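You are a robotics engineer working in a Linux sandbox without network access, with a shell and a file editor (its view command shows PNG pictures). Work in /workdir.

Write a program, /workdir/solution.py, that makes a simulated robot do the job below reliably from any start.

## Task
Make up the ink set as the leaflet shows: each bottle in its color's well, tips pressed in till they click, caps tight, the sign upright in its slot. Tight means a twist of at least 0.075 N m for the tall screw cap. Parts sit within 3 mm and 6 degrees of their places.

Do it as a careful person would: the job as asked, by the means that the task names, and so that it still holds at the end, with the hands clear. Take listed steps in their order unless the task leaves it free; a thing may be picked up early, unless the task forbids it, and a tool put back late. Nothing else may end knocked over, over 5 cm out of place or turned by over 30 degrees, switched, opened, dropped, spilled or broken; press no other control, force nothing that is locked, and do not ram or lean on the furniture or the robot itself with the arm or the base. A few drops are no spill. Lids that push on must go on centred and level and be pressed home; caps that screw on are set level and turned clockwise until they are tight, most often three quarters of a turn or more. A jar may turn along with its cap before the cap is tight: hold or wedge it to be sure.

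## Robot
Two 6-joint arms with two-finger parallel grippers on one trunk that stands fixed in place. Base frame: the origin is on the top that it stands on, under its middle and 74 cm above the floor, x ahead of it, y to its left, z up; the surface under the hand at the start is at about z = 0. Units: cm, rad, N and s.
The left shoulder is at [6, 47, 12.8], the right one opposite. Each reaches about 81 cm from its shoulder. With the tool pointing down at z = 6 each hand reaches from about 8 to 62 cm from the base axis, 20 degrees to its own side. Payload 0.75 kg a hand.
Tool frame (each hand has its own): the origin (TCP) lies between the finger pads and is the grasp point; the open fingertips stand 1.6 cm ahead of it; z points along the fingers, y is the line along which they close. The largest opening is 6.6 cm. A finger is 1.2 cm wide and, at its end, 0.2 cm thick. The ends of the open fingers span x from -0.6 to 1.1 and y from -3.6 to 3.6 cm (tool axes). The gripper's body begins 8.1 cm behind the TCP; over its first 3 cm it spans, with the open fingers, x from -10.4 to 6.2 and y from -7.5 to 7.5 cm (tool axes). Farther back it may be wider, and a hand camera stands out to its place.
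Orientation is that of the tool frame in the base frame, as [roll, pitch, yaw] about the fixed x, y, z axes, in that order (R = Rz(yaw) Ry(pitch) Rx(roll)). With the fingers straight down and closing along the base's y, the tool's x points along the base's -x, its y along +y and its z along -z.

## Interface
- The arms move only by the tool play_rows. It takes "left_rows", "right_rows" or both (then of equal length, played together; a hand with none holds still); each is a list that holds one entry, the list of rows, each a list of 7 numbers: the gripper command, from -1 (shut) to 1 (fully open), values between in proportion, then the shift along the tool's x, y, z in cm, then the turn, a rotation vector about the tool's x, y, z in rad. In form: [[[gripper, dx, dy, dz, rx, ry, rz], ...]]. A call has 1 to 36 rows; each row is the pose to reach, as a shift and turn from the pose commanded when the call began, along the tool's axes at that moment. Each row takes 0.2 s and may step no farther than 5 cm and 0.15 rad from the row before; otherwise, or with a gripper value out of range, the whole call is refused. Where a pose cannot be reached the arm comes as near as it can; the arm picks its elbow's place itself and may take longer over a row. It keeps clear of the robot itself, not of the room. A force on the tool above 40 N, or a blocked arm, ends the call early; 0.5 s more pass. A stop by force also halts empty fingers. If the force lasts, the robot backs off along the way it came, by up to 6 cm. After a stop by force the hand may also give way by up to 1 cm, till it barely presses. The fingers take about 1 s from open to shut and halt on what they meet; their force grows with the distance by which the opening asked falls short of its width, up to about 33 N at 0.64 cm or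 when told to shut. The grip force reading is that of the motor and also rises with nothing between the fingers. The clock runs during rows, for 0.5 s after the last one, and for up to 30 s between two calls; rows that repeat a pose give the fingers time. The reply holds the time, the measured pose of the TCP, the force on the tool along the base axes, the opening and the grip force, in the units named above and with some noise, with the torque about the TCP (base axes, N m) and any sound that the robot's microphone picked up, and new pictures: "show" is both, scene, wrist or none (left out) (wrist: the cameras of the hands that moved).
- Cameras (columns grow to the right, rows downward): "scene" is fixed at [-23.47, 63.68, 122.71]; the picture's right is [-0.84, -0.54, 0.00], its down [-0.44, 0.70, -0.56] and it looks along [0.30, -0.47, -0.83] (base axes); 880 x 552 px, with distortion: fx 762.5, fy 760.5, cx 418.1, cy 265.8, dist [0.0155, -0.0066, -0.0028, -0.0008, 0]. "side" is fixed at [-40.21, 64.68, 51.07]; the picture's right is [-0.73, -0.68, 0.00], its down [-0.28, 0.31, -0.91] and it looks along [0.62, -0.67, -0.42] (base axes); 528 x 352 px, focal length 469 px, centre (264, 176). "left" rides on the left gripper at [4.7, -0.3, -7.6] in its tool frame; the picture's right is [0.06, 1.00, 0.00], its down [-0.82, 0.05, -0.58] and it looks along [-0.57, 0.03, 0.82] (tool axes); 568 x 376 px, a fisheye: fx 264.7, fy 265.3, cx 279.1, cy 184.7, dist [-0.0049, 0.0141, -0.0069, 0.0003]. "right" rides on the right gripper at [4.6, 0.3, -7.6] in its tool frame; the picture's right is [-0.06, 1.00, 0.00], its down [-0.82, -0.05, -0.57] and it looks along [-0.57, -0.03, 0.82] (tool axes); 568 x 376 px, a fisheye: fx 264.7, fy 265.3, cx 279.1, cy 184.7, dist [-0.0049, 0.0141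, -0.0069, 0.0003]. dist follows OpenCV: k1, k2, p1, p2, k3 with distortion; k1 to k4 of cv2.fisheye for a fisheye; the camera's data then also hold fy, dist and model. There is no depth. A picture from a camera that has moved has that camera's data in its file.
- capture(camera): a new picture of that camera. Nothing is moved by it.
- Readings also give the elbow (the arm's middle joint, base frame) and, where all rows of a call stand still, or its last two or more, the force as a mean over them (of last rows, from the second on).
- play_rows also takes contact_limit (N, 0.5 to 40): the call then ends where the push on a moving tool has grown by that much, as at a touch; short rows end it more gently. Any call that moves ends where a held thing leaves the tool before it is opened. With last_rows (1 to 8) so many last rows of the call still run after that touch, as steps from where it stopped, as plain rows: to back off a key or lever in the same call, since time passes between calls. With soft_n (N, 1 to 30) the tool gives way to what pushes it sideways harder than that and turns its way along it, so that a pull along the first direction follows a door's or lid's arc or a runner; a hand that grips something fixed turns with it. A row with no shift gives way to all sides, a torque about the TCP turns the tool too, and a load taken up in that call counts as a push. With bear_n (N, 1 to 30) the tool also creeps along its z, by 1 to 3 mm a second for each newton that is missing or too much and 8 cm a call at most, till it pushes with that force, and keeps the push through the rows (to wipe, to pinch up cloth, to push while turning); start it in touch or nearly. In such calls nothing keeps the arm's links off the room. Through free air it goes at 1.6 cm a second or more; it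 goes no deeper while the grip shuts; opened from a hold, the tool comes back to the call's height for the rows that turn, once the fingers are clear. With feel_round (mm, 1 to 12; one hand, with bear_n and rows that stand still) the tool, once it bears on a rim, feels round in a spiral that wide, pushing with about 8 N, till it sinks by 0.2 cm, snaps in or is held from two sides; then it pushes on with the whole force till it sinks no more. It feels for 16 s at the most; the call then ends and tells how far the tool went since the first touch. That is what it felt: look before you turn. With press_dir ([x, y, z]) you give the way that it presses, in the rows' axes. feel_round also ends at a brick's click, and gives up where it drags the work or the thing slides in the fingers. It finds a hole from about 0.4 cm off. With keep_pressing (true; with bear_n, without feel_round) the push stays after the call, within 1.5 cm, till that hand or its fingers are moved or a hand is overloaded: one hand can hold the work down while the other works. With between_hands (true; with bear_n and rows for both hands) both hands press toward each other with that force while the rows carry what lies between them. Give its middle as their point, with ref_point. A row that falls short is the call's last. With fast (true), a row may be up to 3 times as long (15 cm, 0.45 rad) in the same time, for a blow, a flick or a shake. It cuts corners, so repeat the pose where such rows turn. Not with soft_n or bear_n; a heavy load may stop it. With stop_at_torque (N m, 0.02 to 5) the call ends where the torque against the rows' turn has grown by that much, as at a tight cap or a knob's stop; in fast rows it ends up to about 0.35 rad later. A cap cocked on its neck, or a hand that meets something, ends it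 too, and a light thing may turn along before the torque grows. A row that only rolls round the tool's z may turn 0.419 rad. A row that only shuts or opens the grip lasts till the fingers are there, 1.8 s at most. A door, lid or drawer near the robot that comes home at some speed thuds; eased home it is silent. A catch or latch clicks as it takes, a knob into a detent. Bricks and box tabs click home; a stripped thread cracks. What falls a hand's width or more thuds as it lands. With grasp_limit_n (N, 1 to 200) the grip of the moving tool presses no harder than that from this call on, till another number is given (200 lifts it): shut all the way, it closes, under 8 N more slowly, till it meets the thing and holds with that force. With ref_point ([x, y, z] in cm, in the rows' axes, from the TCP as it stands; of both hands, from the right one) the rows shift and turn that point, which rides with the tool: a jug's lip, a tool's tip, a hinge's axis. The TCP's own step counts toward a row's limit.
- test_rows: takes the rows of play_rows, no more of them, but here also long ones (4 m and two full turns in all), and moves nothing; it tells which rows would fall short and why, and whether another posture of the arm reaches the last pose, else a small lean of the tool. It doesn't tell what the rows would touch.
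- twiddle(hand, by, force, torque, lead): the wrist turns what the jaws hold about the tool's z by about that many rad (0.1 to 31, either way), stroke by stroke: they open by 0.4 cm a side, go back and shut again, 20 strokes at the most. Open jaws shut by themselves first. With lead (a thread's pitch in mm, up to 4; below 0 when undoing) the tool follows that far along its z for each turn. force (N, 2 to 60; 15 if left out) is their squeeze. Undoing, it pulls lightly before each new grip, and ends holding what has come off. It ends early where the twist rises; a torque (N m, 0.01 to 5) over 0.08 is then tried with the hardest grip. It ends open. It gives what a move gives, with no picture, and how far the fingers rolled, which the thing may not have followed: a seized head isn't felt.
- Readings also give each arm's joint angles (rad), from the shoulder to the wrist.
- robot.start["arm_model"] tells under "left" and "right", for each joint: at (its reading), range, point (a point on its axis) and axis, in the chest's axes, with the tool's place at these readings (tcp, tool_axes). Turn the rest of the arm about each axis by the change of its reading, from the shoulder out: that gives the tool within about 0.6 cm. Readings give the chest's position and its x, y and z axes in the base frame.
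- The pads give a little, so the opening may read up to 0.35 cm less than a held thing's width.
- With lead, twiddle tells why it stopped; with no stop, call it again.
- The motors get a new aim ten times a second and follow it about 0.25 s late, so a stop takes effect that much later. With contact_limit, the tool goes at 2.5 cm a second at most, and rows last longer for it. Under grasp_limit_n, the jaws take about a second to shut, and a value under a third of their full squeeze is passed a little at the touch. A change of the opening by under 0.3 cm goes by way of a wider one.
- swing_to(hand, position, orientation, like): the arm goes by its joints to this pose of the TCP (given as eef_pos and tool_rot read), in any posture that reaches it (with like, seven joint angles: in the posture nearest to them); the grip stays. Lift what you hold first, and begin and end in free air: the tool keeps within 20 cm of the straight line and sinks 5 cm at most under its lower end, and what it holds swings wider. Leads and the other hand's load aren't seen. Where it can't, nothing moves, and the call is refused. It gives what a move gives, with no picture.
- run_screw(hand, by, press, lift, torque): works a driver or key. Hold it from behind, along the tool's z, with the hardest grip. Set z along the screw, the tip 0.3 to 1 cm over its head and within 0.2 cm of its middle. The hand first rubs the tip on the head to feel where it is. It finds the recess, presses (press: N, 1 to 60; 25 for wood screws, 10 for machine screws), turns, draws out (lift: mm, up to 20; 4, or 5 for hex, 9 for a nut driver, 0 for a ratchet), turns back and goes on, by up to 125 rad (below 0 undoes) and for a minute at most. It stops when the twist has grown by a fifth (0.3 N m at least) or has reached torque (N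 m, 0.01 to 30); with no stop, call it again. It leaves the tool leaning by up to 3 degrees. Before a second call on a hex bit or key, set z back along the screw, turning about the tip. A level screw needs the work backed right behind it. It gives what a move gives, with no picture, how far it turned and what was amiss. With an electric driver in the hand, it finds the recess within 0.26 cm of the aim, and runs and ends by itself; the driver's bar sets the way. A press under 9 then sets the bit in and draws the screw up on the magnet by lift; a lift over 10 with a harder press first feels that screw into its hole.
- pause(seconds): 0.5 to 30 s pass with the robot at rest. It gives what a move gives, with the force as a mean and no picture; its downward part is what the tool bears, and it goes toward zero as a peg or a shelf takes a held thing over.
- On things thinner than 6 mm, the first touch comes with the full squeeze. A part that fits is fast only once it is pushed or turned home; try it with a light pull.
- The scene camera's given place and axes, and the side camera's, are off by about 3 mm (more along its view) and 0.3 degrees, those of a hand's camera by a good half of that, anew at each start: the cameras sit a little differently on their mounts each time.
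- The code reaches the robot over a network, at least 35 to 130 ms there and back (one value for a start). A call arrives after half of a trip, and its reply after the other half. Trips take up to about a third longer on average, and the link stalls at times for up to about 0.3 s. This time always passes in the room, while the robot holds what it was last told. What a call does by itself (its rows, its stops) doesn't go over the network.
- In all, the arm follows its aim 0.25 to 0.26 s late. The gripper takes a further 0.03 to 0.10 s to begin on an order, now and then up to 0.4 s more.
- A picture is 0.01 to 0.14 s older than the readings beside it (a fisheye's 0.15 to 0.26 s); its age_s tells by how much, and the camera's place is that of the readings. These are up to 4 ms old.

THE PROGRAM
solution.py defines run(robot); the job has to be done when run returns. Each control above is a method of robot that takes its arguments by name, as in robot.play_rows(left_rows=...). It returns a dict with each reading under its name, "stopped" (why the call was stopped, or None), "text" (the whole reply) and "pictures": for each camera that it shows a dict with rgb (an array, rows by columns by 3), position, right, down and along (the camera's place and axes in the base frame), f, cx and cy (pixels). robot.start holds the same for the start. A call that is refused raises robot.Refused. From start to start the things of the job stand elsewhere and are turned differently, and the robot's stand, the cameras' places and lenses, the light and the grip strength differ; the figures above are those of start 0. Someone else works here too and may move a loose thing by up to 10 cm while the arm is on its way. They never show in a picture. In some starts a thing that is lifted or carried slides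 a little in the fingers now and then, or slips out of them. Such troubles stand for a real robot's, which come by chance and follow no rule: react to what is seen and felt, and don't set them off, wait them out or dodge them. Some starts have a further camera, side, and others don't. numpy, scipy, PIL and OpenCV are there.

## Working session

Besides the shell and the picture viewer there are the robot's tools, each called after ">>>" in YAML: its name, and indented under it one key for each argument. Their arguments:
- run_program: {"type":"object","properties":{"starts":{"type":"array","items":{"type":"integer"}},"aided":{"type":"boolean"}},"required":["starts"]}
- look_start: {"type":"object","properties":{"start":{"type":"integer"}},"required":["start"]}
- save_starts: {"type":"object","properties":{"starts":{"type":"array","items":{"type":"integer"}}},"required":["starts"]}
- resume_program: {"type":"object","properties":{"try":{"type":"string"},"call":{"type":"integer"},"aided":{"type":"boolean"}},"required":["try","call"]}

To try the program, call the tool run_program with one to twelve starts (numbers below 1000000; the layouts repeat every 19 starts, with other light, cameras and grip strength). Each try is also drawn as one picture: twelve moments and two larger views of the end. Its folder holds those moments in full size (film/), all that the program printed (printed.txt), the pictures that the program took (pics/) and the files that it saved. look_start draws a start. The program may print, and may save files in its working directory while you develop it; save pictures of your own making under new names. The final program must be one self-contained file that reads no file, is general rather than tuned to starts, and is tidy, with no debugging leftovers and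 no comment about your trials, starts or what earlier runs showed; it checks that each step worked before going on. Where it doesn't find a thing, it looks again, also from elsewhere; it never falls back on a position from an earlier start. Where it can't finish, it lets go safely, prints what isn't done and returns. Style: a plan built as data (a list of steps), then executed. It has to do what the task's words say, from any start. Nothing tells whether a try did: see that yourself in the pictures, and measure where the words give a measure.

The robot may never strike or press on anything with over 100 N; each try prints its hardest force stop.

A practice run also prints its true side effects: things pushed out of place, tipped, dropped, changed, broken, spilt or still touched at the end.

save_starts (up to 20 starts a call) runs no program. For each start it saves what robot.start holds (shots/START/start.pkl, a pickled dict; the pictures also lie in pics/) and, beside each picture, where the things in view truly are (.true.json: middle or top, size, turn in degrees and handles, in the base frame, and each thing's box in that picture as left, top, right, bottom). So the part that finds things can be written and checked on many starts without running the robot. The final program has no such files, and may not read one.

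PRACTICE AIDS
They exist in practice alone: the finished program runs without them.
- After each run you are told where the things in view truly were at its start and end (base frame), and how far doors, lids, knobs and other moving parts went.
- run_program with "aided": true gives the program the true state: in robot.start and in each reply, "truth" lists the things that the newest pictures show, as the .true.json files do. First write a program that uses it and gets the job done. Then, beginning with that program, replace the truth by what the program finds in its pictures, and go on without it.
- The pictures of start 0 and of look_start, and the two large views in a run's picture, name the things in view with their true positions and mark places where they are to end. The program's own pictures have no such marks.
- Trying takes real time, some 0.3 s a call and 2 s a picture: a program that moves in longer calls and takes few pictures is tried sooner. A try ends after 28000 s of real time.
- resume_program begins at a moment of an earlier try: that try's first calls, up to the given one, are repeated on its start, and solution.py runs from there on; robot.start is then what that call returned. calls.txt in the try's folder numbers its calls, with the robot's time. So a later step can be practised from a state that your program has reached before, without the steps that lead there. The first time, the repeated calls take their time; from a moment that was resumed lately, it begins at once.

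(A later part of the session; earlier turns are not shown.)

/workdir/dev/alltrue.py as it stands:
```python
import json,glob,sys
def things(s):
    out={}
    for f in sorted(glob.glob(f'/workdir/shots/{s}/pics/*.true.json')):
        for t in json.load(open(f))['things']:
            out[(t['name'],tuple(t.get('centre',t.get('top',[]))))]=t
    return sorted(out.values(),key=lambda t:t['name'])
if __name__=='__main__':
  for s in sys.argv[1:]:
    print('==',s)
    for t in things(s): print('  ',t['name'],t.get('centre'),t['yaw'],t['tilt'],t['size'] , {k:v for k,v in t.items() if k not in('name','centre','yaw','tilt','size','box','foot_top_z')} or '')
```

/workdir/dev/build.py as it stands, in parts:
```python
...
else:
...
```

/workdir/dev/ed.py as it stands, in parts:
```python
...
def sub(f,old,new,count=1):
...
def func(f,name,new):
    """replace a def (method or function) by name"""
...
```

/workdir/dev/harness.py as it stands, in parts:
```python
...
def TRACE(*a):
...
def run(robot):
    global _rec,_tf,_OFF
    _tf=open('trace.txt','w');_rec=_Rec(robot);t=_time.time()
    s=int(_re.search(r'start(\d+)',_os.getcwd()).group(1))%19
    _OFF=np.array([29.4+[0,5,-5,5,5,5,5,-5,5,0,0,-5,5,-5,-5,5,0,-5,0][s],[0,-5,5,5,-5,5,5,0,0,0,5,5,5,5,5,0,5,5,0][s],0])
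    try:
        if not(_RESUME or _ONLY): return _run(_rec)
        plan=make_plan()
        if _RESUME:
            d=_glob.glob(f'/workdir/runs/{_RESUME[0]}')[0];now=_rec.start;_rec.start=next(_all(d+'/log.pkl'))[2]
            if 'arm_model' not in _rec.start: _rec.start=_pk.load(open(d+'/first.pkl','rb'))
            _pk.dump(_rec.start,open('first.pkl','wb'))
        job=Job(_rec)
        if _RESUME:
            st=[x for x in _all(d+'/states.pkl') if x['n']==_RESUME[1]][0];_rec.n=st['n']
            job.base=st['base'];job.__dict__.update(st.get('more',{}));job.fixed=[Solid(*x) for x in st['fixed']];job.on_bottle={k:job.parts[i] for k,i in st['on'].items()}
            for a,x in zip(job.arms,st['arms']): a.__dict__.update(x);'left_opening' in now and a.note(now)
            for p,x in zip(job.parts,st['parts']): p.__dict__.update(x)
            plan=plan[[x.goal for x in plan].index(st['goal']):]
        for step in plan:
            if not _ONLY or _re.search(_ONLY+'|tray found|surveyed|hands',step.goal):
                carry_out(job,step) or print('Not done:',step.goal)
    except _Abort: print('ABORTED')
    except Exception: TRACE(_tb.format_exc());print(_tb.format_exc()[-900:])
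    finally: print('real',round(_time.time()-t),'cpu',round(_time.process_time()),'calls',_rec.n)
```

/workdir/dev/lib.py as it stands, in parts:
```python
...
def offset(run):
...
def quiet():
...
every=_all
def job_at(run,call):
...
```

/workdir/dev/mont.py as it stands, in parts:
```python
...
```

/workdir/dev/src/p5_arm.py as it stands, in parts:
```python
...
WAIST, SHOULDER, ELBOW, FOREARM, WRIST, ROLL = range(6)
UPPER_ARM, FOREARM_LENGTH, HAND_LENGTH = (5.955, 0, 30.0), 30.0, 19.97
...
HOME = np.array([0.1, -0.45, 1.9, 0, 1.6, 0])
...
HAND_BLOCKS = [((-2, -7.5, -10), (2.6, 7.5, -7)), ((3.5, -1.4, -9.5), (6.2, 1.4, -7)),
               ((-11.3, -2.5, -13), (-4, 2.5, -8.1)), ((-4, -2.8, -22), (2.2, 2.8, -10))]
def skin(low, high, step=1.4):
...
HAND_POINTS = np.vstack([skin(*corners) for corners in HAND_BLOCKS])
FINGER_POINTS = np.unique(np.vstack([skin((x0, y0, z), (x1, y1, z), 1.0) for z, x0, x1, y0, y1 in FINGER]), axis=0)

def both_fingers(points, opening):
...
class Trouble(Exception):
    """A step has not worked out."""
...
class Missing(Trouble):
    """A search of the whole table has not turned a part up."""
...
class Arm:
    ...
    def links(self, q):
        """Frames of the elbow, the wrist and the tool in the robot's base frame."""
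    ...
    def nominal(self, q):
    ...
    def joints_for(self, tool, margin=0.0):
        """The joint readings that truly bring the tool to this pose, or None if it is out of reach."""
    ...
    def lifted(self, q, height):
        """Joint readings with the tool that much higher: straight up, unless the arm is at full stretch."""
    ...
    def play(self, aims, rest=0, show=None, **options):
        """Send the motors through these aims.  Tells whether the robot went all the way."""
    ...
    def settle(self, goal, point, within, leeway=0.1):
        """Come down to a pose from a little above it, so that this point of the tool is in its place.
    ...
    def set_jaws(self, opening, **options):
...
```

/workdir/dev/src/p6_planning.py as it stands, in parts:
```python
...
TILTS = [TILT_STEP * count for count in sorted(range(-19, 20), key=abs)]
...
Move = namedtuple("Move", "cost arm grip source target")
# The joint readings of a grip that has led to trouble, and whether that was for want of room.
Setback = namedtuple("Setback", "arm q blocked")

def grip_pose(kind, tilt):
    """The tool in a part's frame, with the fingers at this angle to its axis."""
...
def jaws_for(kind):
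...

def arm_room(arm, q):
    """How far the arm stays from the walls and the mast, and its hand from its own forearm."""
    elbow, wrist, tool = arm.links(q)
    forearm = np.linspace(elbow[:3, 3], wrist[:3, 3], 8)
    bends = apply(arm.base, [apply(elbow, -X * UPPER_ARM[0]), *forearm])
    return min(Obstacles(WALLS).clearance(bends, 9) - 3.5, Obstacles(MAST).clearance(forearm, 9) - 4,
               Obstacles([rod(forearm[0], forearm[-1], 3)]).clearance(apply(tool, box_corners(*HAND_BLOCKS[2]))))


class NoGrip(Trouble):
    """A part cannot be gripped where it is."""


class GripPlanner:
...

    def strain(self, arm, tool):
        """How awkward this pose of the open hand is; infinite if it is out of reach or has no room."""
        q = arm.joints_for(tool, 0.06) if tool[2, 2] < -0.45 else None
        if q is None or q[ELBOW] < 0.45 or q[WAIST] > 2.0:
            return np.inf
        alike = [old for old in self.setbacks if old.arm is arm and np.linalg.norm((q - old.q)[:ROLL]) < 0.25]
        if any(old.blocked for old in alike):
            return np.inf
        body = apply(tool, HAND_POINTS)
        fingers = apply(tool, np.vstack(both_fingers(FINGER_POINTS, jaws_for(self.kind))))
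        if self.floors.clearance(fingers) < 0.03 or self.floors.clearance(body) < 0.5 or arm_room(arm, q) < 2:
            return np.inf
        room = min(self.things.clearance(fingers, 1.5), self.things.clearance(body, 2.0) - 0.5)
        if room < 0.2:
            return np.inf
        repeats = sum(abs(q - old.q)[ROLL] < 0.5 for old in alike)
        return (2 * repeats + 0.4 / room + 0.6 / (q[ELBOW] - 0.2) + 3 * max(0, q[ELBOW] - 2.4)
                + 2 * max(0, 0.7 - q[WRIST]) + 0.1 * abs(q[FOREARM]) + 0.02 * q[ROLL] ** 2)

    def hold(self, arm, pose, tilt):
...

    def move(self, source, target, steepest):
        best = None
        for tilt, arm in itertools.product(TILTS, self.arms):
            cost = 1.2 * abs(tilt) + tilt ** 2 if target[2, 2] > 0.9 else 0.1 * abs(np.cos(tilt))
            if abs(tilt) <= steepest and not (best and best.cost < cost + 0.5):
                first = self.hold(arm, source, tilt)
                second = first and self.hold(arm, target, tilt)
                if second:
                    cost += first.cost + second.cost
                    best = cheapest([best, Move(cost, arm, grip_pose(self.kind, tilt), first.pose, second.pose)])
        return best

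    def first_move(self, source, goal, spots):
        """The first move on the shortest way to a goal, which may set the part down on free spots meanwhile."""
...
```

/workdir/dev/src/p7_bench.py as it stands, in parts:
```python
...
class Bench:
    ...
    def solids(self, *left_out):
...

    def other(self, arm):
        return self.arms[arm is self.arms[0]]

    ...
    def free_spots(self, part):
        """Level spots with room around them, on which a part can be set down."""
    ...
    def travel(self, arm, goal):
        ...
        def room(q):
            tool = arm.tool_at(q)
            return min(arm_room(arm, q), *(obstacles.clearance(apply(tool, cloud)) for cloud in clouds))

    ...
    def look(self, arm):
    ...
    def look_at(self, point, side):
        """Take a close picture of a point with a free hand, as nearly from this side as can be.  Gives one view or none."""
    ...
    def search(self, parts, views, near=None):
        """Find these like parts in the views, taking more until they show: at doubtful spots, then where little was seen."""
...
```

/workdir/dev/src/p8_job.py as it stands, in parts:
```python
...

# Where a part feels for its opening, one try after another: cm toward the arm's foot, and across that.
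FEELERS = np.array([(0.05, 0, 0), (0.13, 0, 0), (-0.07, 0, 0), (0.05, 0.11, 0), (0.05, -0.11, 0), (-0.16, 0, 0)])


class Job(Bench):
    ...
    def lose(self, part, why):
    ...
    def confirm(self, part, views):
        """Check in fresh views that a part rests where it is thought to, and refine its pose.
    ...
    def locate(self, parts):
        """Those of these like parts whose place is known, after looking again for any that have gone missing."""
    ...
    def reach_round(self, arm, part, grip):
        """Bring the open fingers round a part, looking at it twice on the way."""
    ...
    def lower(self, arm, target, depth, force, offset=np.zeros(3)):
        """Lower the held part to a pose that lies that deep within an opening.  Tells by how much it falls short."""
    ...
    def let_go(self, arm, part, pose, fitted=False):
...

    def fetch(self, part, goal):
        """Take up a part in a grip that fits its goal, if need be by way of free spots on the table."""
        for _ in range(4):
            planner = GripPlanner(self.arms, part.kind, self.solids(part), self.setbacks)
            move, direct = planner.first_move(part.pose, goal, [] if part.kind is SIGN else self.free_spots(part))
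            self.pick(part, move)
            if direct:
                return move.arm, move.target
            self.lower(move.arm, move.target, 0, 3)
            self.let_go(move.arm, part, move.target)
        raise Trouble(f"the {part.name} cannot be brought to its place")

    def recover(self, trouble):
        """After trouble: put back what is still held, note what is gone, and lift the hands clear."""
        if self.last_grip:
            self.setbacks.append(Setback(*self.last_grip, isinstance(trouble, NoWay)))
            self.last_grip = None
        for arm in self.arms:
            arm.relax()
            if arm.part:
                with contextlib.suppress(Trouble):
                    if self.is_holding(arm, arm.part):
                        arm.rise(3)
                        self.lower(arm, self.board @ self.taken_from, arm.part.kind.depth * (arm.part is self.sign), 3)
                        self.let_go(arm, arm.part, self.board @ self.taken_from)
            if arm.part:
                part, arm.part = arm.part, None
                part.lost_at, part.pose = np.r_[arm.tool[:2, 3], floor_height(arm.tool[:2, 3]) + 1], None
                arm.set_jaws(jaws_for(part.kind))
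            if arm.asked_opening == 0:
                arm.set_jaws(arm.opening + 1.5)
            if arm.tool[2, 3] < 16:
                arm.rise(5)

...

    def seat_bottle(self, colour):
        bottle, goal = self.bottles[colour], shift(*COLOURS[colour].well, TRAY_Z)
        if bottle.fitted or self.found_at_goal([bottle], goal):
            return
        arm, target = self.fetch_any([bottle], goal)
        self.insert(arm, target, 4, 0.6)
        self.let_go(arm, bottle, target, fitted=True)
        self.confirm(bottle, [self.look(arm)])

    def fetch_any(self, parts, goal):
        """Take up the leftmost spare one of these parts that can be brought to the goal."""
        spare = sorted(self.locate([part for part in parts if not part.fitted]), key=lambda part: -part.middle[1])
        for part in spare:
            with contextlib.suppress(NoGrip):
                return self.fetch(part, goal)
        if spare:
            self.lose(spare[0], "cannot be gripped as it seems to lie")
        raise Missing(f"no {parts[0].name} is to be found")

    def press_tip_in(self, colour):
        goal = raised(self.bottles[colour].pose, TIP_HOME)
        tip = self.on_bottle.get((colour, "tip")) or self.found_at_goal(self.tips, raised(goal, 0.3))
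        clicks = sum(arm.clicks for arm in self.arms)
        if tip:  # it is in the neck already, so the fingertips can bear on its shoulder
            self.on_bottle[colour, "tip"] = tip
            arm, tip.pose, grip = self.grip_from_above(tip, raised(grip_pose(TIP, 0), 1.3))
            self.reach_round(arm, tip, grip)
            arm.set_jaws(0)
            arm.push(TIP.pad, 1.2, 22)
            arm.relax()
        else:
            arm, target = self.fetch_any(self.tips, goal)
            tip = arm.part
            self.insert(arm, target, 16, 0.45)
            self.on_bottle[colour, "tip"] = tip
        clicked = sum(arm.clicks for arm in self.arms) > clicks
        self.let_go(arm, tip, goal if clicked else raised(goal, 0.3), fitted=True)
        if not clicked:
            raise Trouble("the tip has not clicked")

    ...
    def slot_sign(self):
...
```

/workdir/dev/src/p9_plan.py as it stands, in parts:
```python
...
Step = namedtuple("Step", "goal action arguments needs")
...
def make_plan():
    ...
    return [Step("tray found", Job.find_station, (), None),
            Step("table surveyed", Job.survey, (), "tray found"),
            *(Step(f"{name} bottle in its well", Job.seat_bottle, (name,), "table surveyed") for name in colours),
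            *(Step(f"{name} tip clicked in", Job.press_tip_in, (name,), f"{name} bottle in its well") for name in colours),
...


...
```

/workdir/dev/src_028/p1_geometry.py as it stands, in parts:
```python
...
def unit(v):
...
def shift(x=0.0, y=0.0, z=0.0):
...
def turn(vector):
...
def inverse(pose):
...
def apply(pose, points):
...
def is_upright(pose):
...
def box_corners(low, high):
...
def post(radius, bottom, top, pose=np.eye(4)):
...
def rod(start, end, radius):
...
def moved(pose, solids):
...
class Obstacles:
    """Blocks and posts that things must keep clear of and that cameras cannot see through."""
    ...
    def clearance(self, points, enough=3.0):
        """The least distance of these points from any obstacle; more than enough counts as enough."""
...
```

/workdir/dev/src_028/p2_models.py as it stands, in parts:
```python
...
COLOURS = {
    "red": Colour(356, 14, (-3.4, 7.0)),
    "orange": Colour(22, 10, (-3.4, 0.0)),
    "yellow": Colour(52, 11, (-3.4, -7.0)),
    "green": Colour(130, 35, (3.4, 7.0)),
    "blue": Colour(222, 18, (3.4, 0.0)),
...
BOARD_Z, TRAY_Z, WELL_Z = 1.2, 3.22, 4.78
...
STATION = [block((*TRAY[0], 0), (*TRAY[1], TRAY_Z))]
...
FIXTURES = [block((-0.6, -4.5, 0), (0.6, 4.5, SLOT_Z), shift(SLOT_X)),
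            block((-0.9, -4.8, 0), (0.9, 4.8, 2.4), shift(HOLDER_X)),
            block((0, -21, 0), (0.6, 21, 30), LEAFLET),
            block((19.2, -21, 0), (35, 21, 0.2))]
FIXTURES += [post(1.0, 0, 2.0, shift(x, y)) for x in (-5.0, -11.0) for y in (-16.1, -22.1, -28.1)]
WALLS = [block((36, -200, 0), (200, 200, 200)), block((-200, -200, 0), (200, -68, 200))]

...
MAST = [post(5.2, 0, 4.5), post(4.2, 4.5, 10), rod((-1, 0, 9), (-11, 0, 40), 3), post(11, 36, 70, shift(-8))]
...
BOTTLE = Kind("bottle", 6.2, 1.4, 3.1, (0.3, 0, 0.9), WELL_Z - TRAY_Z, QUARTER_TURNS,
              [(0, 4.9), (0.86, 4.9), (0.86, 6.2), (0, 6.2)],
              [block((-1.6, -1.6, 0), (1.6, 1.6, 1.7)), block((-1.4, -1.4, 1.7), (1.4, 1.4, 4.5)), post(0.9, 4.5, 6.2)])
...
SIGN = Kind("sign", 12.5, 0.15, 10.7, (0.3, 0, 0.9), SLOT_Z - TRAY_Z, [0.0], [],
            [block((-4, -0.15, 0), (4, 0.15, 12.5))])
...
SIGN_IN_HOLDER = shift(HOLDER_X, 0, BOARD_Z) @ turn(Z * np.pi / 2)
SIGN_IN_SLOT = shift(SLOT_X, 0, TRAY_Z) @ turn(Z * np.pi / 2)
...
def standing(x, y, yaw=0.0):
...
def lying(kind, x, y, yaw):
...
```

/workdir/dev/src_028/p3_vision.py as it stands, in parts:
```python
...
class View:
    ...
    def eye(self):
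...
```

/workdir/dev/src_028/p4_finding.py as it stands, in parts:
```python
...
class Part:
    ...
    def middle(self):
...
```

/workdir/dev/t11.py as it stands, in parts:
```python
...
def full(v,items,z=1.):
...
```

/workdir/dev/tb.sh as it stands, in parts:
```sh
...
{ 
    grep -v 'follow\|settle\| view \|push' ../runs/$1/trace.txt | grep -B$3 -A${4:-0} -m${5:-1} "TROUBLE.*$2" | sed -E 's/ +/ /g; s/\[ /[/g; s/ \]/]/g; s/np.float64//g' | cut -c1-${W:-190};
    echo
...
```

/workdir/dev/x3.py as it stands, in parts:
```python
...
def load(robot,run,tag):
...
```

```bash
cd /workdir/dev; cat > t23.py <<'EOF'
from lib import *
import re
D=pickle.load(open('/workdir/runs/031_start104/self.pkl','rb'));T={}
for b,roll,rad,side,z,radii,poses,r in D:
    m=re.search(r'short: row ([\d, ]+) \(row (\d+): ([^;]*); short by ([\d.]+)',r['text'])
    s='  -  ' if not m else f"{radii[int(m.group(2))-1]+(float(m.group(4)) if 'body' in m.group(3) else 0):4.1f}{' ' if 'body' in m.group(3) else m.group(3)[0]}"
    T.setdefault((rad,side,z),{}).setdefault(b,[]).append(s)
for k,v in T.items(): print(str(k).ljust(16),' | '.join(''.join(x) for x in v.values()))
EOF
python3 t23.py
```

```text
(0, 0, 2.5)      16.7 17.5 17.8 14.1 16.8 17.5 17.6  | 17.6 17.5 16.4 14.0 17.6 17.5 16.4  | 16.5 17.4 17.5 13.6 16.7 17.4 17.4 
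(0, 0, 8)        14.4 15.8 15.5 12.6 14.7 15.8 15.1  | 15.2 15.8 14.3 12.5 15.4 15.7 13.7  | 14.3 15.9 15.4 12.3 14.6 15.9 15.4 
(0.35, 0, 2.5)   19.8 21.7 20.0 20.0 19.5 21.6 21.5  | 20.8 21.6 18.6 20.1 19.9 21.6 19.0  | 21.5 21.7 19.9 20.1 18.3 21.6 20.2 
(-0.35, 0, 2.5)  14.7 15.7 15.5 12.5 14.7 15.7 15.6  | 15.5 15.7 14.1 12.3 15.5 15.7 14.1  | 14.4 15.6 15.4 12.0 14.6 15.6 15.4 
(-0.7, 0, 2.5)   13.7 15.2 15.0 12.3 14.1 15.3 14.4  | 14.3 15.2 13.9 12.2 14.9 15.2 13.1  | 13.3 15.2 14.8 33.9 14.1 15.2 14.1 
(0, 0.5, 2.5)    25.1j18.0 17.3 15.9 16.8 18.2 17.2  | 25.1j18.3 17.5 13.3 17.2 18.5 17.5  | 25.8j17.2 17.4 14.9 15.5 17.2 17.3 
(0, -0.5, 2.5)   17.5 18.4 17.2 16.1 17.6 18.4 25.1j | 17.2 17.2 15.7 15.1 17.2 17.1 25.1j | 17.4 18.2 16.9 16.4 17.4 18.2 25.1j
```

```bash
cd /workdir/dev; cat alltrue.py | head -20; cat >> t23.py <<'EOF'
print()
foot=Obstacles(moved(shift(6,-47),[post(10.5,0,1.5),post(7.5,0,8),post(5,0,15)]))
S=[]
for b,roll,rad,side,z,radii,poses,r in D:
    m=re.search(r'short: row ([\d, ]+) \(row (\d+): ([^;]*); short by ([\d.]+)',r['text'])
    lim=radii[int(m.group(2))-1]+float(m.group(4))
    if 'body' in m.group(3) and lim<25: S.append(((rad,side,z),roll,shift(*unit([np.cos(b),np.sin(b),0])*(lim-30))@poses[0]))
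res=[]
for x0,x1,y,z0,z1 in itertools.product((-3,-5,-7),(3,4,5,6),(7.5,8.5,9.5),(-10,-14,-18),(-7,-8.5)):
    P=skin((x0,-y,z0),(x1,y,z1),2.5);d=np.array([foot.clearance(apply(p,P),9) for _,_,p in S]);res.append((d.std(),(x0,x1,y,z0,z1),d))
res.sort(key=lambda x:x[0])
for s,k,d in res[:4]: print(round(s,2),k,np.percentile(d,[0,10,50,90,100]).round(1))
d=res[0][2];T={}
for (k,roll,_),v in zip(S,d): T.setdefault(k,{}).setdefault(round(roll,1),[]).append(v)
for k,v in T.items(): print(str(k).ljust(16),*[f'{r}:{max(x):.1f}' for r,x in sorted(v.items())])
EOF
python3 t23.py | tail -12
```

```text
import json,glob,sys
def things(s):
    out={}
    for f in sorted(glob.glob(f'/workdir/shots/{s}/pics/*.true.json')):
        for t in json.load(open(f))['things']:
            out[(t['name'],tuple(t.get('centre',t.get('top',[]))))]=t
    return sorted(out.values(),key=lambda t:t['name'])
if __name__=='__main__':
  for s in sys.argv[1:]:
    print('==',s)
    for t in things(s): print('  ',t['name'],t.get('centre'),t['yaw'],t['tilt'],t['size'] , {k:v for k,v in t.items() if k not in('name','centre','yaw','tilt','size','box','foot_top_z')} or '')

1.67 (-3, 3, 7.5, -10, -7) [1.5 2.7 3.7 7.3 8.1]
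1.67 (-3, 3, 7.5, -14, -7) [1.4 2.7 3.7 7.3 8.1]
1.67 (-3, 3, 7.5, -18, -7) [1.4 2.7 3.7 7.3 8.1]
1.75 (-3, 4, 7.5, -10, -7) [0.6 2.1 3.5 7.1 8.1]
(0, 0, 2.5)      -2.4:3.5 -1.6:2.9 -0.8:3.7 0.0:3.9 0.8:3.5 1.6:2.9 2.4:3.5
(0, 0, 8)        -2.4:3.4 -1.6:3.4 -0.8:3.7 0.0:4.6 0.8:3.6 1.6:3.4 2.4:3.6
(0.35, 0, 2.5)   -2.4:4.3 -1.6:4.0 -0.8:2.9 0.0:7.0 0.8:2.8 1.6:3.9 2.4:4.2
(-0.35, 0, 2.5)  -2.4:5.3 -1.6:5.1 -0.8:5.3 0.0:5.1 0.8:5.3 1.6:5.1 2.4:5.4
(-0.7, 0, 2.5)   -2.4:7.6 -1.6:8.0 -0.8:8.1 0.0:7.3 0.8:8.1 1.6:8.1 2.4:7.7
(0, -0.5, 2.5)   -2.4:3.4 -1.6:3.8 -0.8:4.0 0.0:6.2 0.8:3.4 1.6:3.8
(0, 0.5, 2.5)    -1.6:3.7 -0.8:3.4 0.0:5.7 0.8:4.0 1.6:3.9 2.4:3.4
```

```bash
cd /workdir/dev; sed -i '/^res=\[\]/,$d' t23.py; cat >> t23.py <<'EOF'
from scipy.optimize import differential_evolution as de
PS=np.array([p for _,_,p in S]);PS[:,:2,3]-=(6,-47)
def dist(v):
    x0,x1,y,z0,z1,R,H=v
    P=np.array(list(itertools.product(np.linspace(x0,x1,4),np.linspace(-y,y,7),np.linspace(z0,z1,5))))
    W=np.einsum('nij,pj->npi',PS[:,:3,:3],P)+PS[:,None,:3,3]
    return np.hypot(np.hypot(W[...,0],W[...,1]),np.maximum(W[...,2]-H,0)).min(1)-R
r=de(lambda v:np.mean(dist(v)**2),[(-8,0),(0,8),(2,10),(-22,-8),(-8,2),(4,14),(0,18)],maxiter=60,seed=0,popsize=10);print(r.x.round(1),np.sqrt(r.fun))
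d=dist(r.x);T={}
for (k,roll,_),v in zip(S,d): T.setdefault(k,{}).setdefault(round(roll,1),[]).append(v)
for k,v in T.items(): print(str(k).ljust(16),*[f'{r}:{min(x):.1f}..{max(x):.1f}' for r,x in sorted(v.items())])
EOF
python3 t23.py | tail -8
```

```text
[ -0.7   0.8   4.  -16.9  -4.4  14.    6.1] 0.8623691166140303
(0, 0, 2.5)      -2.4:-0.6..0.4 -1.6:-0.6..-0.5 -0.8:-0.8..0.6 0.0:-1.2..-0.7 0.8:-0.5..0.4 1.6:-0.6..-0.5 2.4:-0.7..0.4
(0, 0, 8)        -2.4:-1.1..-0.4 -1.6:-0.6..-0.5 -0.8:-1.2..-0.2 0.0:-0.9..-0.6 0.8:-1.0..-0.3 1.6:-0.7..-0.5 2.4:-1.6..-0.2
(0.35, 0, 2.5)   -2.4:0.2..1.8 -1.6:1.1..1.2 -0.8:-1.0..0.3 0.0:2.7..2.8 0.8:-1.2..0.2 1.6:1.1..1.1 2.4:-0.5..1.8
(-0.35, 0, 2.5)  -2.4:-0.9..0.2 -1.6:-0.5..-0.4 -0.8:-1.3..0.1 0.0:-1.3..-0.8 0.8:-0.8..0.1 1.6:-0.5..-0.4 2.4:-1.2..0.3
(-0.7, 0, 2.5)   -2.4:-0.1..0.9 -1.6:1.2..1.2 -0.8:0.4..1.5 0.0:0.4..0.5 0.8:0.6..1.4 1.6:1.2..1.3 2.4:-0.3..1.0
(0, -0.5, 2.5)   -2.4:-0.1..0.2 -1.6:-0.7..0.5 -0.8:-1.1..0.3 0.0:0.3..1.6 0.8:-0.2..0.2 1.6:-0.8..0.5
(0, 0.5, 2.5)    -1.6:-0.7..0.4 -0.8:-0.1..0.1 0.0:-1.5..1.1 0.8:-1.3..0.3 1.6:-0.7..0.6 2.4:-0.1..0.2
```

```bash
cd /workdir/dev; cat > e18.py <<'EOF'
from ed import *
func('p6','arm_room','''
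def arm_room(arm, q):
    """How far the arm stays from the walls and the mast, and its hand from its own forearm and foot."""
    elbow, wrist, tool = arm.links(q)
    forearm = np.linspace(elbow[:3, 3], wrist[:3, 3], 8)
    bends = apply(arm.base, [apply(elbow, -X * UPPER_ARM[0]), *forearm])
    bracket, core = apply(tool, box_corners(*HAND_BLOCKS[2])), apply(tool, HAND_CORE)
    return min(Obstacles(WALLS).clearance(bends, 9) - 3.5,
               Obstacles(MAST).clearance(forearm, 9) - 4,
               Obstacles([rod(forearm[0], forearm[-1], 3)]).clearance(bracket, 9),
               Obstacles([post(0, 0, 6, shift(*arm.shoulder[:2]))]).clearance(core, 20) - 12.2)
''')
sub('p5','''FINGER_POINTS = np''','''HAND_CORE = skin((-0.7, -4, -17), (0.7, 4, -4.4), 4)
FINGER_POINTS = np''')
func('p6','strain','''
    def strain(self, arm, tool):
        """How awkward this pose of the open hand is; infinite if it is out of reach or has no room."""
        q = arm.joints_for(tool, 0.06) if tool[2, 2] < -0.45 else None
        if q is None or q[ELBOW] < 0.45 or q[WAIST] > 2.0:
            return np.inf
        body = apply(tool, HAND_POINTS)
        fingers = apply(tool, np.vstack(both_fingers(FINGER_POINTS, jaws_for(self.kind))))
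        if self.floors.clearance(fingers) < 0.03 or self.floors.clearance(body) < 0.5:
            return np.inf
        room = min(self.things.clearance(fingers, 1.5), self.things.clearance(body, 2.0) - 0.5, arm_room(arm, q) - 1.8)
        if room < 0.2 or arm_room(arm, arm.lifted(q, 6)) < 0:
            return np.inf
        penalty = sum(old.penalty for old in self.setbacks if old.arm is arm and np.linalg.norm(q - old.q) < 0.3)
        return (penalty + 0.4 / room + 0.6 / (q[ELBOW] - 0.2) + max(0, q[ELBOW] - 2.4)
                + 2 * max(0, 0.7 - q[WRIST]) + 0.1 * abs(q[FOREARM]) + 0.02 * q[ROLL] ** 2)
''')
sub('p6','''# The joint readings of a grip that has led to trouble, and whether that was for want of room.
Setback = namedtuple("Setback", "arm q blocked")''','''# The joint readings of a grip that has led to trouble, and what that adds to its cost.
Setback = namedtuple("Setback", "arm q penalty")''')
sub('p8','isinstance(trouble, NoWay)))','np.inf if isinstance(trouble, NoWay) else 2))')
sub('p8','''# Where a part feels for its opening, one try after another: cm toward the arm's foot, and across that.
FEELERS = np.array([(0.05, 0, 0), (0.13, 0, 0), (-0.07, 0, 0), (0.05, 0.11, 0), (0.05, -0.11, 0), (-0.16, 0, 0)])
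''','''# The spiral of offsets at which a part feels for its opening, with x toward the arm's foot.
FEELERS = np.array([0.04 * X + apply(turn(Z * 2.4 * count), 0.012 * count * X) for count in range(14)])
''')
EOF
python3 e18.py; cat > t24.py <<'EOF'
from lib import *
def truth_job(s):
    quiet()
    class Rb: start=globals()['start'](s)
    j=Job(Rb);off=offset(f'start{s}');j.base=shift(*-off)
    for a in j.arms: a.base=j.base;a.q=HOME
    j.fixed=STATION+FIXTURES+WALLS+moved(j.base,MAST)+[x for a in j.arms for x in a.foot()];j.sign.pose=SIGN_IN_HOLDER
    for t in things(s):
        p=[p for p in j.parts if p.name in t['name'] and p.pose is None]
        if p:
            p=p[0];x,y,_=t['centre']-off;p.pose=standing(x,y,np.radians(t['yaw'])) if t['tilt']<45 else lying(p.kind,x,y,np.radians(t['yaw']))
    return j
FULL=[post(1.5,0,12.5,shift(*c.well)) for c in COLOURS.values()]
def can(j,kind,pose,solids):
    pl=GripPlanner(j.arms,kind,solids,[]);return any(pl.hold(a,pose,t) for t in TILTS for a in j.arms)
if __name__=='__main__':
  for s in range(19):
    j=truth_job(s);sg=moved(j.sign.pose,SIGN.solids);P=[p for p in j.parts[:-1] if p.pose is not None];o=''
    for p in P:
        r=[can(j,p.kind,p.pose,S) for S in(j.fixed+sg,j.solids(p),j.fixed+sg+FULL,j.solids(p)+FULL)]
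        if not all(r): o+=f" {p.name}{p.middle[:2].round(1)}{'LU'[int(is_upright(p.pose))]}{''.join('x.'[x] for x in r)}"
    M=np.array([p.middle[:2] for p in P]);d=np.linalg.norm(M[:,None]-M,axis=-1)+np.eye(len(M))*99
    print(s,len(P),'gap',d.min().round(1),o,'| beyond tray:',*[m.round(1) for m in M if m[0]>8 and abs(m[1])<11])
EOF
python3 t24.py
```

```text
0 15 gap 4.6  | beyond tray:
1 15 gap 4.9  | beyond tray:
2 15 gap 6.1  | beyond tray:
3 15 gap 4.0  | beyond tray: [13.1  8.9] [14.8 -7.5]
4 15 gap 3.4  | beyond tray:
5 15 gap 6.1  | beyond tray: [12.  -9.2]
6 15 gap 4.2  tip[11.8 -4. ]U..xx | beyond tray: [13.  10.1] [13.6 -7.8] [11.8 -4. ]
7 15 gap 5.1  | beyond tray:
8 15 gap 4.4  | beyond tray: [16.1 -6.9]
9 15 gap 5.2  | beyond tray:
10 15 gap 5.3  | beyond tray:
11 15 gap 4.5  | beyond tray:
12 15 gap 4.9  | beyond tray:
13 15 gap 4.6  blue bottle[-19.9  24.9]Lxxxx | beyond tray: [15.   9.4]
14 15 gap 5.4  | beyond tray: [13.9  7. ] [14. -8.]
15 15 gap 6.4  | beyond tray: [14.1  9.5]
16 15 gap 6.2  tip[11.8  0.8]U..xx | beyond tray: [11.8  0.8]
17 15 gap 4.3  | beyond tray:
18 15 gap 4.9  orange bottle[-8.1 36.3]L.x.x | beyond tray:
```

```bash
cd /workdir/dev; cat > e19.py <<'EOF'
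from ed import *
sub('p2','''WALLS = [''','''FULL_WELLS = [post(1.7, 0, 13, shift(*colour.well)) for colour in COLOURS.values()]
WALLS = [''')
sub('p6','''    def move(self, source, target, steepest):''','''    def can_grip(self, pose):
        return any(self.hold(arm, pose, tilt) for tilt in TILTS for arm in self.arms)

    def move(self, source, target, steepest):''')
sub('p8','''            self.lower(move.arm, move.target, 0, 3)
            self.let_go(move.arm, part, move.target)
''','''            self.set_down(move.arm, move.target)
''')
sub('p8','''    def fetch(self, part, goal):''','''    def set_down(self, arm, pose):
        self.lower(arm, pose, SIGN.depth * (arm.part is self.sign), 3)
        self.let_go(arm, arm.part, pose)

    def fetch(self, part, goal):''')
sub('p8','''                        self.lower(arm, self.board @ self.taken_from, arm.part.kind.depth * (arm.part is self.sign), 3)
                        self.let_go(arm, arm.part, self.board @ self.taken_from)
''','''                        self.set_down(arm, self.board @ self.taken_from)
''')
sub('p8','if arm.tool[2, 3] < 16:','if arm.tool[2, 3] < 16 and arm_room(arm, arm.lifted(arm.q, 5)) > 0:')
sub('p8','''    def seat_bottle(self, colour):''','''    def clear_corners(self):
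        """Move parts out to free spots if no hand would get at them once the wells are full."""
        for part in self.parts[:-1]:
            solids = self.fixed + FULL_WELLS + moved(self.sign.pose, SIGN.solids)
            if part.pose is not None and not GripPlanner(self.arms, part.kind, solids, []).can_grip(part.pose):
                with contextlib.suppress(NoGrip):
                    self.set_down(*self.fetch(part, standing(*self.free_spots(part)[0])))

    def seat_bottle(self, colour):''')
sub('p9','''            *(Step(f"{name} bottle in''','''            Step("parts out of tight corners", Job.clear_corners, (), "table surveyed"),
            *(Step(f"{name} bottle in''')
EOF
python3 e19.py; cat > t25.py <<'EOF'
from lib import *
runs={int(r.split('start')[1])%19:r for r in sorted(x.split('/')[-1] for x in glob.glob('/workdir/runs/02[6-9]_*'))}
for s,r in sorted(runs.items())[int(sys.argv[1])::2]:
    n=[x['n'] for x in every(f'/workdir/runs/{r}/states.pkl')][2];j=job_at(r,n);o='';t=time.time()
    for p in j.parts[:-1]:
        if p.pose is None: continue
        pl=GripPlanner(j.arms,p.kind,j.solids(p),[]);goal=shift(*COLOURS[p.name.split()[0]].well,TRAY_Z) if p.kind is BOTTLE else shift(-3.4,0,8.7)
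        try: m,d=pl.first_move(p.pose,goal,j.free_spots(p));w='' if d and m.cost<5 else f"{'direct' if d else 'via'} {m.cost:.1f}"
        except NoGrip: w='NOGRIP'
        if not GripPlanner(j.arms,p.kind,j.fixed+FULL_WELLS+moved(j.sign.pose,SIGN.solids),[]).can_grip(p.pose): w+=' CORNER'
        if w: o+=f" {p.name[:3]}{p.middle[:2].round(0)}{'LU'[int(is_upright(p.pose))]} {w};"
    print(s,r,o,round(time.time()-t),'s')
EOF
(python3 t25.py 0 > o0.txt 2>&1 &  python3 t25.py 1 > o1.txt 2>&1; wait); cat o0.txt o1.txt
```

```text
0 029_start76  red[-23.  27.]L via 1.3; cap[-12. -35.]L via 1.6; tip[ 23. -31.]L via 1.8; 13 s
2 029_start78  cap[ 21. -25.]L via 3.3; cap[ -5. -35.]L via 1.9; tip[-20. -31.]L via 1.3; 12 s
4 028_start80  11 s
6 029_start101  cap[-17. -35.]L via 1.3; tip[12. -4.]U  CORNER; 13 s
8 029_start103  15 s
10 027_start67  cap[ 21. -28.]L via 1.5; 12 s
12 029_start107  13 s
18 029_start94  red[-21.  29.]L via 1.6; ora[-8. 36.]L NOGRIP; yel[-23.  14.]L via 3.0; cap[ 21. -30.]L via 1.6; 13 s
1 028_start77  12 s
3 027_start60  gre[23. 33.]L via 1.6; 11 s
5 028_start81  11 s
7 028_start83  tip[-21. -29.]L via 1.4; 12 s
9 029_start104  tip[-16. -36.]U NOGRIP; 11 s
11 029_start106  red[-22.  16.]L via 1.2; 12 s
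13 028_start89  blu[-20.  25.]L NOGRIP CORNER; cap[-20. -23.]L via 4.2; 14 s
```

```bash
cd /workdir/dev; grep -h "PICK blue" -A1 ../runs/028_start89/trace.txt | cut -c1-130;  grep -h "PICK orange" -A1 ../runs/029_start94/trace.txt | grep -v '^--'| cut -c1-130; cat > t26.py <<'EOF'
from lib import *
for r,xy in (('029_start104',(-16,-36)),('028_start89',(-20,25)),('029_start94',(-8,36))):
    n=[x['n'] for x in every(f'/workdir/runs/{r}/states.pkl')][2];j=job_at(r,n);p=min((p for p in j.parts if p.pose is not None),key=lambda p:np.linalg.norm(p.middle[:2]-xy))
    pl=GripPlanner(j.arms,p.kind,j.solids(p),[]);a=j.arms[xy[1]<0];O=[]
    for t,s in itertools.product(TILTS,p.kind.spins):
        one=p.pose@turn(Z*s);tool=one@grip_pose(p.kind,t);q=a.joints_for(tool,.06)
        if abs(one[2,1])>.25 or q is None or tool[2,2]>-.45 or q[0]>2.0: continue
        body=apply(tool,HAND_POINTS);f=apply(tool,np.vstack(both_fingers(FINGER_POINTS,jaws_for(p.kind))))
        if pl.floors.clearance(f)<.03 or pl.floors.clearance(body)<.5: continue
        foot=Obstacles([post(0,0,6,shift(*a.shoulder[:2]))]).clearance(apply(a.nominal(q),HAND_CORE),20)-14
        v=np.array([pl.things.clearance(f)-.2,pl.things.clearance(body)-.7,foot-.2,arm_room(a,q)-2,arm_room(a,a.lifted(q,6))]);O.append((v.min(),round(np.degrees(t)),q.round(2),v.round(1)))
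    print(r,'r',np.linalg.norm((p.middle-a.place)[:2]).round(1))
    for o in sorted(O,key=lambda o:-o[0])[:4]: print('  ',*o[1:])
EOF
python3 t26.py
```

```text
[149 334s] PICK blue bottle left tilt -38 cost 3.12 [-20.01  24.89   1.41] L -> [3.4  0.   3.22] U
[149 334s] travel left 3 0  1.9 [ 2.33 -0.01  2.42 -0.58  1.54  2.68]
[184 391s] PICK orange bottle left tilt -38 cost 4.35 [-7.94 36.37  1.41] L -> [-3.4   0.    3.22] U
[184 391s] travel left 0 0 1.9 [-0.29 -0.2   2.65  0.8   1.33 -2.54]
[190 402s] PICK orange bottle left tilt 53 cost 5.0 [-7.87 36.28  1.41] L -> [ 4. 36.  0.] U
[190 402s] travel left 0 0 1.9 [-0.12 -0.38  2.64  0.67  1.18  0.9 ]
[196 414s] PICK orange bottle left tilt -120 cost 1.45 [-7.89 36.33  1.41] L -> [ 1.81 33.81  1.4 ] L
[196 414s] travel left 0 0 1.9 [ 1.   -0.16  2.38 -0.36  1.34 -0.61]
[219 447s] PICK orange bottle left tilt -38 cost 3.03 [ 4.  36.   1.4] L -> [-3.4   0.    3.22] U
[219 447s] travel left 0 6 1.9 [-0.02  0.33  1.92  0.58  1.63 -2.6 ]
029_start104 r 13.5
   -30 [ 0.72 -0.05  2.51  0.19  1.17  0.24] [-0.2 -0.2  0.1  0.1  3.5]
   -37 [0.69 0.06 2.45 0.21 1.25 0.2 ] [-0.2 -0.2  0.7  0.7  3.9]
   -15 [ 0.92 -0.26  2.62  0.06  1.01  0.13] [-0.3  1.5  0.3  0.3  3.9]
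   -22 [ 1.2  -0.16  2.58 -0.14  1.08 -0.25] [-0.2  0.6 -0.3 -0.3  3.2]
028_start89 r 17.2
   75 [ 1.94 -0.25  2.64 -0.32  0.93 -0.92] [ 2.8  1.7 -1.  -1.   2.6]
   -75 [ 1.91 -0.26  2.64 -0.32  0.93  2.2 ] [ 2.8  1.7 -1.1 -1.1  2.6]
   82 [ 1.8  -0.31  2.66 -0.19  0.87 -1.15] [ 2.3  1.5 -1.2 -1.2  2.4]
   -82 [ 1.77 -0.31  2.66 -0.19  0.87  1.96] [ 2.1  1.5 -1.3 -1.3  2.4]
029_start94 r 18.6
   -68 [ 0.18 -0.3   2.71  0.55  0.8  -2.01] [-0.3  0.4 -0.4 -0.4  2.9]
   -90 [ 0.63 -0.29  2.63 -0.01  0.79 -1.16] [-0.5  1.9  0.7  0.7  4.1]
   82 [ 0.45 -0.32  2.67  0.18  0.76  1.68] [-0.5  1.2  0.1  0.1  3.4]
   90 [ 0.6  -0.29  2.64 -0.01  0.79  1.95] [-0.6  1.9  0.4  0.4  3.8]
```

```bash
cd /workdir/dev; cat > e20.py <<'EOF'
from ed import *
sub('p6',' or q[WAIST] > 2.0:',':')
sub('p6','''+ max(0, q[ELBOW] - 2.4)
''','''+ max(0, q[ELBOW] - 2.4) + max(0, q[WAIST] - 1.9)
''')
sub('p8','''                with contextlib.suppress(NoGrip):
                    self.set_down(*self.fetch(part, standing(*self.free_spots(part)[0])))
''','''                self.set_aside(part)
''')
sub('p8','''    def recover(self, trouble):''','''    def set_aside(self, part):
        """Stand a part on a free spot.  Tells whether it could be gripped."""
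        for spot in self.free_spots(part)[:3]:
            with contextlib.suppress(NoGrip):
                self.set_down(*self.fetch(part, standing(*spot)))
                return True
        return False

    def fetch_any(self, parts, goal):
        """Take up the leftmost spare one of these parts that can be brought to the goal, making room for it if need be."""
        spare = sorted(self.locate([part for part in parts if not part.fitted]), key=lambda part: -part.middle[1])
        if not spare:
            raise Missing(f"no {parts[0].name} is to be found")
        for part in spare:
            with contextlib.suppress(NoGrip):
                return self.fetch(part, goal)
        gaps = {other: np.linalg.norm(other.middle - spare[0].middle) for other in self.loose_parts() if other not in spare}
        if any(self.set_aside(other) for other in sorted(gaps, key=gaps.get) if gaps[other] < 8):
            raise Trouble(f"the {spare[0].name} was hemmed in")
        self.lose(spare[0], "cannot be gripped as it seems to lie")

    def recover(self, trouble):''')
s=open('src/p8_job.py').read();i=s.rindex('    def fetch_any(');k=s.index('    def press_tip_in');open('src/p8_job.py','w').write(s[:i]+s[k:])
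sub('p8','''        for part in self.parts[:-1]:
            solids = self.fixed + FULL_WELLS + moved(self.sign.pose, SIGN.solids)
            if part.pose is not None and not GripPlanner''','''        solids = self.fixed + FULL_WELLS + moved(self.sign.pose, SIGN.solids)
        for part in self.loose_parts():
            if not GripPlanner''')
sub('p7','''    def other(self, arm):''','''    def loose_parts(self):
        return [part for part in self.parts if part.pose is not None and not part.fitted and part is not self.sign]

    def other(self, arm):''')
EOF
python3 e20.py; for s in 103 106; do grep -A200 "STEP sign" ../runs/029_start$s/trace.txt | grep -v 'follow\| view \|travel\|tray\|STEP\|TROUB' | sed -E 's/ +/ /g; s/\[ /[/g; s/ \]/]/g; s/np.float64//g' | cut -c1-130 | grep -A100 LOWERED; echo; done
```

```text
[779 1277s] LOWERED sign [-0.02 0.02 0.] [-0.8 2.58 0.53 1.2 -0.13 -0.51]
[782 1280s] settle [2.19 -1.47 -0.57 -1.32 0.04 0.28] 2.6
[783 1281s] settle [2.08 -1.39 -0.76 -1.31 0.08 0.26] 2.5
[784 1282s] settle [-0.88 0.37 -2.19 -0.72 0.79 -0.11] 1.0
[785 1283s] settle [-0.71 0.39 -2.12 -0.73 0.77 -0.1] 0.9
[786 1284s] settle [-0.56 0.25 -1.99 -0.77 0.7 -0.1] 0.7
[792 1299s] confirm sign 0.64 6 [-0.06 1.51 -0.49 0.05 4.45 -0.98] err[0.3 1.2 0.] tilt 4/4 
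[797 1310s] confirm sign 0.66 6 [-0.07 -0.33 0.01 0.02 -0.24 0.97] err[0.6 0.8 0.] tilt 4/4 
[799 1313s] confirm sign 0.28 7 [-0.22 1. 0. -0. 1.74 0.14] err[1.9 1.9 -0.1] tilt 6/4 
[799 1313s] settle [1.88 2.09 -6.29 0.6 2.22 0.37] 2.8
[800 1314s] settle [-0.58 -1.79 -6.59 0.45 0.53 -0.16] 1.8
[801 1315s] settle [0.11 -1.46 -6.72 0.44 -0.11 -0.01] 1.3
[802 1316s] settle [-0.25 -0.83 -6.16 0.53 -0.12 -0.07] 0.8
[803 1317s] settle [0.54 0.4 -1.81 0.45 -0.74 -0.04] 0.7
[804 1318s] settle [-0.23 1.15 -1.55 0.65 -0.66 -0.16] 1.2
[805 1319s] settle [-0.13 1.05 -0.76 0.54 -0.71 -0.13] 1.1
[807 1321s] settle [-12.22 -0.91 0.92 0.38 -6.67 -0.25] 12.2
[808 1323s] settle [0.56 3.04 -6.78 0.3 0.41 0.26] 3.2
[809 1324s] settle [1.5 -1.54 -0.27 -1.1 0.43 0.62] 2.1
[810 1325s] settle [1.5 -0.51 2.64 -1.01 0.16 0.63] 1.6
[811 1326s] settle [-0.54 0.27 2.63 -0.8 0.73 0.4] 0.5
[817 1340s] confirm sign 0.68 6 [0.01 0.92 -0.36 0.02 4.36 -1.13] err[-0. 1. 0.2] tilt 4/4 
[822 1352s] confirm sign 0.64 6 [-0.06 -0.16 0. 0.01 -0.15 0.92] err[0.6 0.7 0.2] tilt 4/4 
[824 1354s] confirm sign 0.24 7 [-0.22 -0. 0. -0. 1.74 0.25] err[1.9 0.6 0.] tilt 6/4 
[824 1354s] settle [2.24 -0.58 -3.19 0.1 1.98 0.11] 2.2
[825 1356s] settle [0.54 -0.87 0.13 0.27 2.38 0.22] 1.0
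[826 1357s] settle [0.53 -1.88 -2.27 0.1 0.36 -0.03] 1.9
[827 1358s] settle [-1.91 1.45 -4.13 0.89 0.56 -0.36] 2.5
[828 1359s] settle [0.73 0.02 -0.51 0.28 -0.32 0.01] 0.7
[830 1361s] settle [-11.79 -1.46 1.4 0.24 -6.41 0.01] 11.9
[831 1362s] settle [-0.02 -0.95 -5.63 0.31 0.61 0.39] 0.8
[832 1363s] settle [1.36 0.71 -6.6 0.71 0.58 0.43] 1.5
[833 1364s] settle [-1.01 1.25 -0.26 -0.1 0.54 0.51] 1.6
[834 1366s] settle [1.02 -0.91 2.53 -0.76 -0.02 0.64] 1.4
[835 1366s] settle [-0.6 -0.09 3.46 -0.5 0.41 0.49] 0.6
[841 1381s] confirm sign 0.65 5 [0.47 0.81 -0.39 -0. -3.97 -1.01] err[-0.6 0.5 0.2] tilt 4/4 
[845 1386s] confirm sign 0.7 7 [-0.06 -0.1 -0.05 -0. -0.18 0.99] err[-0.7 0.8 0.1] tilt 4/4 
[847 1389s] confirm sign 0.51 8 [0.29 -0.03 0.02 0. 0.14 0.39] err[-0.7 0.7 0.1] tilt 4/4 
[847 1389s] settle [-1.58 -0.1 -7. -0.66 0.91 0.28] 1.8
[848 1390s] settle [0.18 0.23 -3.3 -0.28 0.39 -0.04] 0.2
[849 1391s] settle [1.61 1.22 3.02 0.41 -0.44 -0.18] 2.1
[850 1392s] settle [0.73 0.33 -3.62 -0.26 0.15 -0.3] 0.7
[851 1393s] settle [-0.93 0.62 -3.2 -0.11 0.52 -0.28] 1.1
[852 1394s] settle [-1.22 -0.07 -2.7 -0.22 0.53 -0.26] 1.3
[853 1396s] settle [-1.66 -0.38 -2.7 -0.28 0.62 -0.21] 1.8
[854 1396s] settle [0.22 -0.29 0.14 -0.03 -0.09 -0.32] 0.4
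[856 1398s] settle [8.49 -1.23 0.6 -0.27 3.62 -0.69] 8.6
[857 1400s] settle [-0.97 0.39 -5.13 -0.13 0.42 -0.08] 1.1
[858 1401s] settle [-0.57 -0. -5.51 -0.37 0.05 -0.04] 0.7
[859 1402s] settle [0.87 0.98 -4.82 -0.06 -0.3 -0.2] 1.2
[860 1403s] settle [-0.33 -0.21 -5.85 -0.48 -0.15 -0.03] 0.6
[865 1411s] confirm sign 0.66 6 [0.22 0.19 -0.29 -0.03 -0.06 -1.4] err[-1. 0. -0.6] tilt 0/0 

[834 1422s] LOWERED sign [-0.02 0.03 0.] [-0.22 -0.2 0.76 0.76 0.45 0.3]
[837 1426s] settle [-0.6 1.9 -1.7 -0.82 -0.41 -0.37] 2.0
[838 1427s] settle [-0.34 -0.13 -1.59 -1.43 -0.43 -0.3] 0.4
[844 1441s] confirm sign 0.66 5 [0.41 0.11 -0.3 -0. -3.55 -0.84] err[-0. 0.4 0.3] tilt 4/4 
[849 1454s] confirm sign 0.39 7 [-0.07 0.27 -0.01 -0.02 -0.15 0.64] err[0.3 0.3 0.3] tilt 4/4 
[851 1456s] confirm sign 0.45 8 [-0.05 0.11 -0.01 -0.01 -0.07 0.19] err[0.4 0.4 0.2] tilt 4/4 
[851 1456s] settle [-0.67 -0.9 -4.4 0.2 0.24 -0.13] 1.1
[852 1458s] settle [-0.84 -0.78 -2.25 0.2 0.33 -0.11] 1.1
[853 1459s] settle [-0.72 -0.99 1.19 -0.11 0.11 -0.13] 1.2
[855 1461s] settle [5.76 -1.79 1.95 -0.25 3.97 0.02] 6.1
[856 1462s] settle [0.48 0.3 -4.73 0.6 0.26 0.3] 0.6
[857 1463s] settle [-0.24 -0.12 -4.57 0.48 0.42 0.33] 0.3
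[863 1478s] confirm sign 0.68 5 [0.39 -0.07 -0.19 -0.07 -4.3 -1.02] err[0. 0.1 0.3] tilt 4/4 
[868 1490s] confirm sign 0.46 7 [-0.26 0.44 -0.01 -0.02 0.09 0.5] err[0.5 0.5 0.3] tilt 4/4 
[870 1493s] confirm sign 0.47 8 [-0.27 -0.01 -0.01 0. 0.02 0.33] err[0.3 0.2 0.3] tilt 4/4 
[870 1493s] settle [-0.69 -0.98 -5.61 0.2 0.59 0.41] 1.1
[871 1494s] settle [0.15 -0.25 -2.42 0.16 0.1 0.43] 0.2
[872 1495s] settle [-0.03 -0.4 -0.15 0.13 0.09 0.45] 0.4
[874 1497s] settle [8.42 -1.44 3.15 -0.35 4. 0.71] 8.6
[875 1498s] settle [0.19 0.12 -3.89 0.37 0.16 -0.06] 0.3
[881 1513s] confirm sign 0.69 5 [0.17 0. -0.25 -0.02 0.07 -0.94] err[-0.4 -0. -0.5] tilt 0/0 
```

```bash
cd /workdir/dev; grep "STEP sign\|PICK sign" ../runs/029_start10[36]/trace.txt | cut -c9-90; sed -i "s/plan=plan\[\[x.goal for x in plan\].index(st\['goal'\]):\]/plan=plan[[x.goal for x in plan].index(st['goal']):]/" harness.py; cat > x_sign.py <<'EOF'


def _stand(self):
    sign=self.sign
    for gap,want in [(0.22,None),(0.22,None),(0.08,None),(0.08,None),(0.08,0),(0.08,0),(0.08,0.4),(0.08,-0.4),(0.08,0.8),(0.08,-0.8),(0.08,0),(0.08,0)]:
        if sign.fitted:
            move, _ = GripPlanner(self.arms, SIGN, self.solids(sign), []).first_move(sign.pose, SIGN_IN_SLOT, [])
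            arm, grip = move.arm, move.grip
            self.reach_round(arm, sign, grip)
        else:
            arm, grip = self.slot_sign()
        arm.set_jaws(2 * SIGN.radius + 0.22)
        correction = arm.tool @ arm.mount @ inverse(self.look(arm).pose)
        arm.settle(correction @ SIGN_IN_SLOT @ grip, SIGN.pad, 0.05, leeway=0.6)
        if gap!=0.22: arm.set_jaws(2 * SIGN.radius + gap)
        arm.part,arm.held,sign.pose=sign,inverse(grip),SIGN_IN_SLOT;seen=[]
        for _ in range(4):
            self.confirm(sign, self.look_at(sign.middle, arm.sign*Y-X))
            tipped=sign.pose[0,2];seen.append(np.degrees(tipped))
            if want is None or abs(tipped-np.radians(want))<0.003: break
            arm.settle(shift((np.radians(want)-tipped) * SIGN.grip) @ arm.tool, SIGN.pad, 0.025, leeway=0.6)
        arm.play([], rest=2);op=arm.opening
        self.let_go(arm, sign, SIGN_IN_SLOT, fitted=True)
        self.confirm(sign, self.look_at(sign.middle, arm.sign*Y-X))
        TRACE('RESULT',arm.side,gap,want,op,np.array(seen),'->',round(np.degrees(sign.pose[0,2]),2))
Job.stand_sign=_stand
EOF
python3 build.py resume=029_start106:$(grep -m1 "STEP sign" ../runs/029_start106/trace.txt | sed 's/\[\([0-9]*\).*/\1/') only=sign x_sign.py
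```

```text
029_start103/trace.txt:[745 1205s] STEP sign in its slot cpu 102
029_start103/trace.txt:[750 1218s] PICK sign left tilt -30 cost 3.15 [13.94  0.1  
029_start103/trace.txt:[794 1300s] STEP sign in its slot cpu 106
029_start103/trace.txt:[819 1342s] STEP sign in its slot cpu 107
029_start103/trace.txt:[843 1383s] STEP sign in its slot cpu 108
029_start106/trace.txt:[800 1348s] STEP sign in its slot cpu 139
029_start106/trace.txt:[805 1362s] PICK sign left tilt -7 cost 2.13 [14.09  0.09  
029_start106/trace.txt:[846 1443s] STEP sign in its slot cpu 151
029_start106/trace.txt:[865 1480s] STEP sign in its slot cpu 152
1932 lines
```

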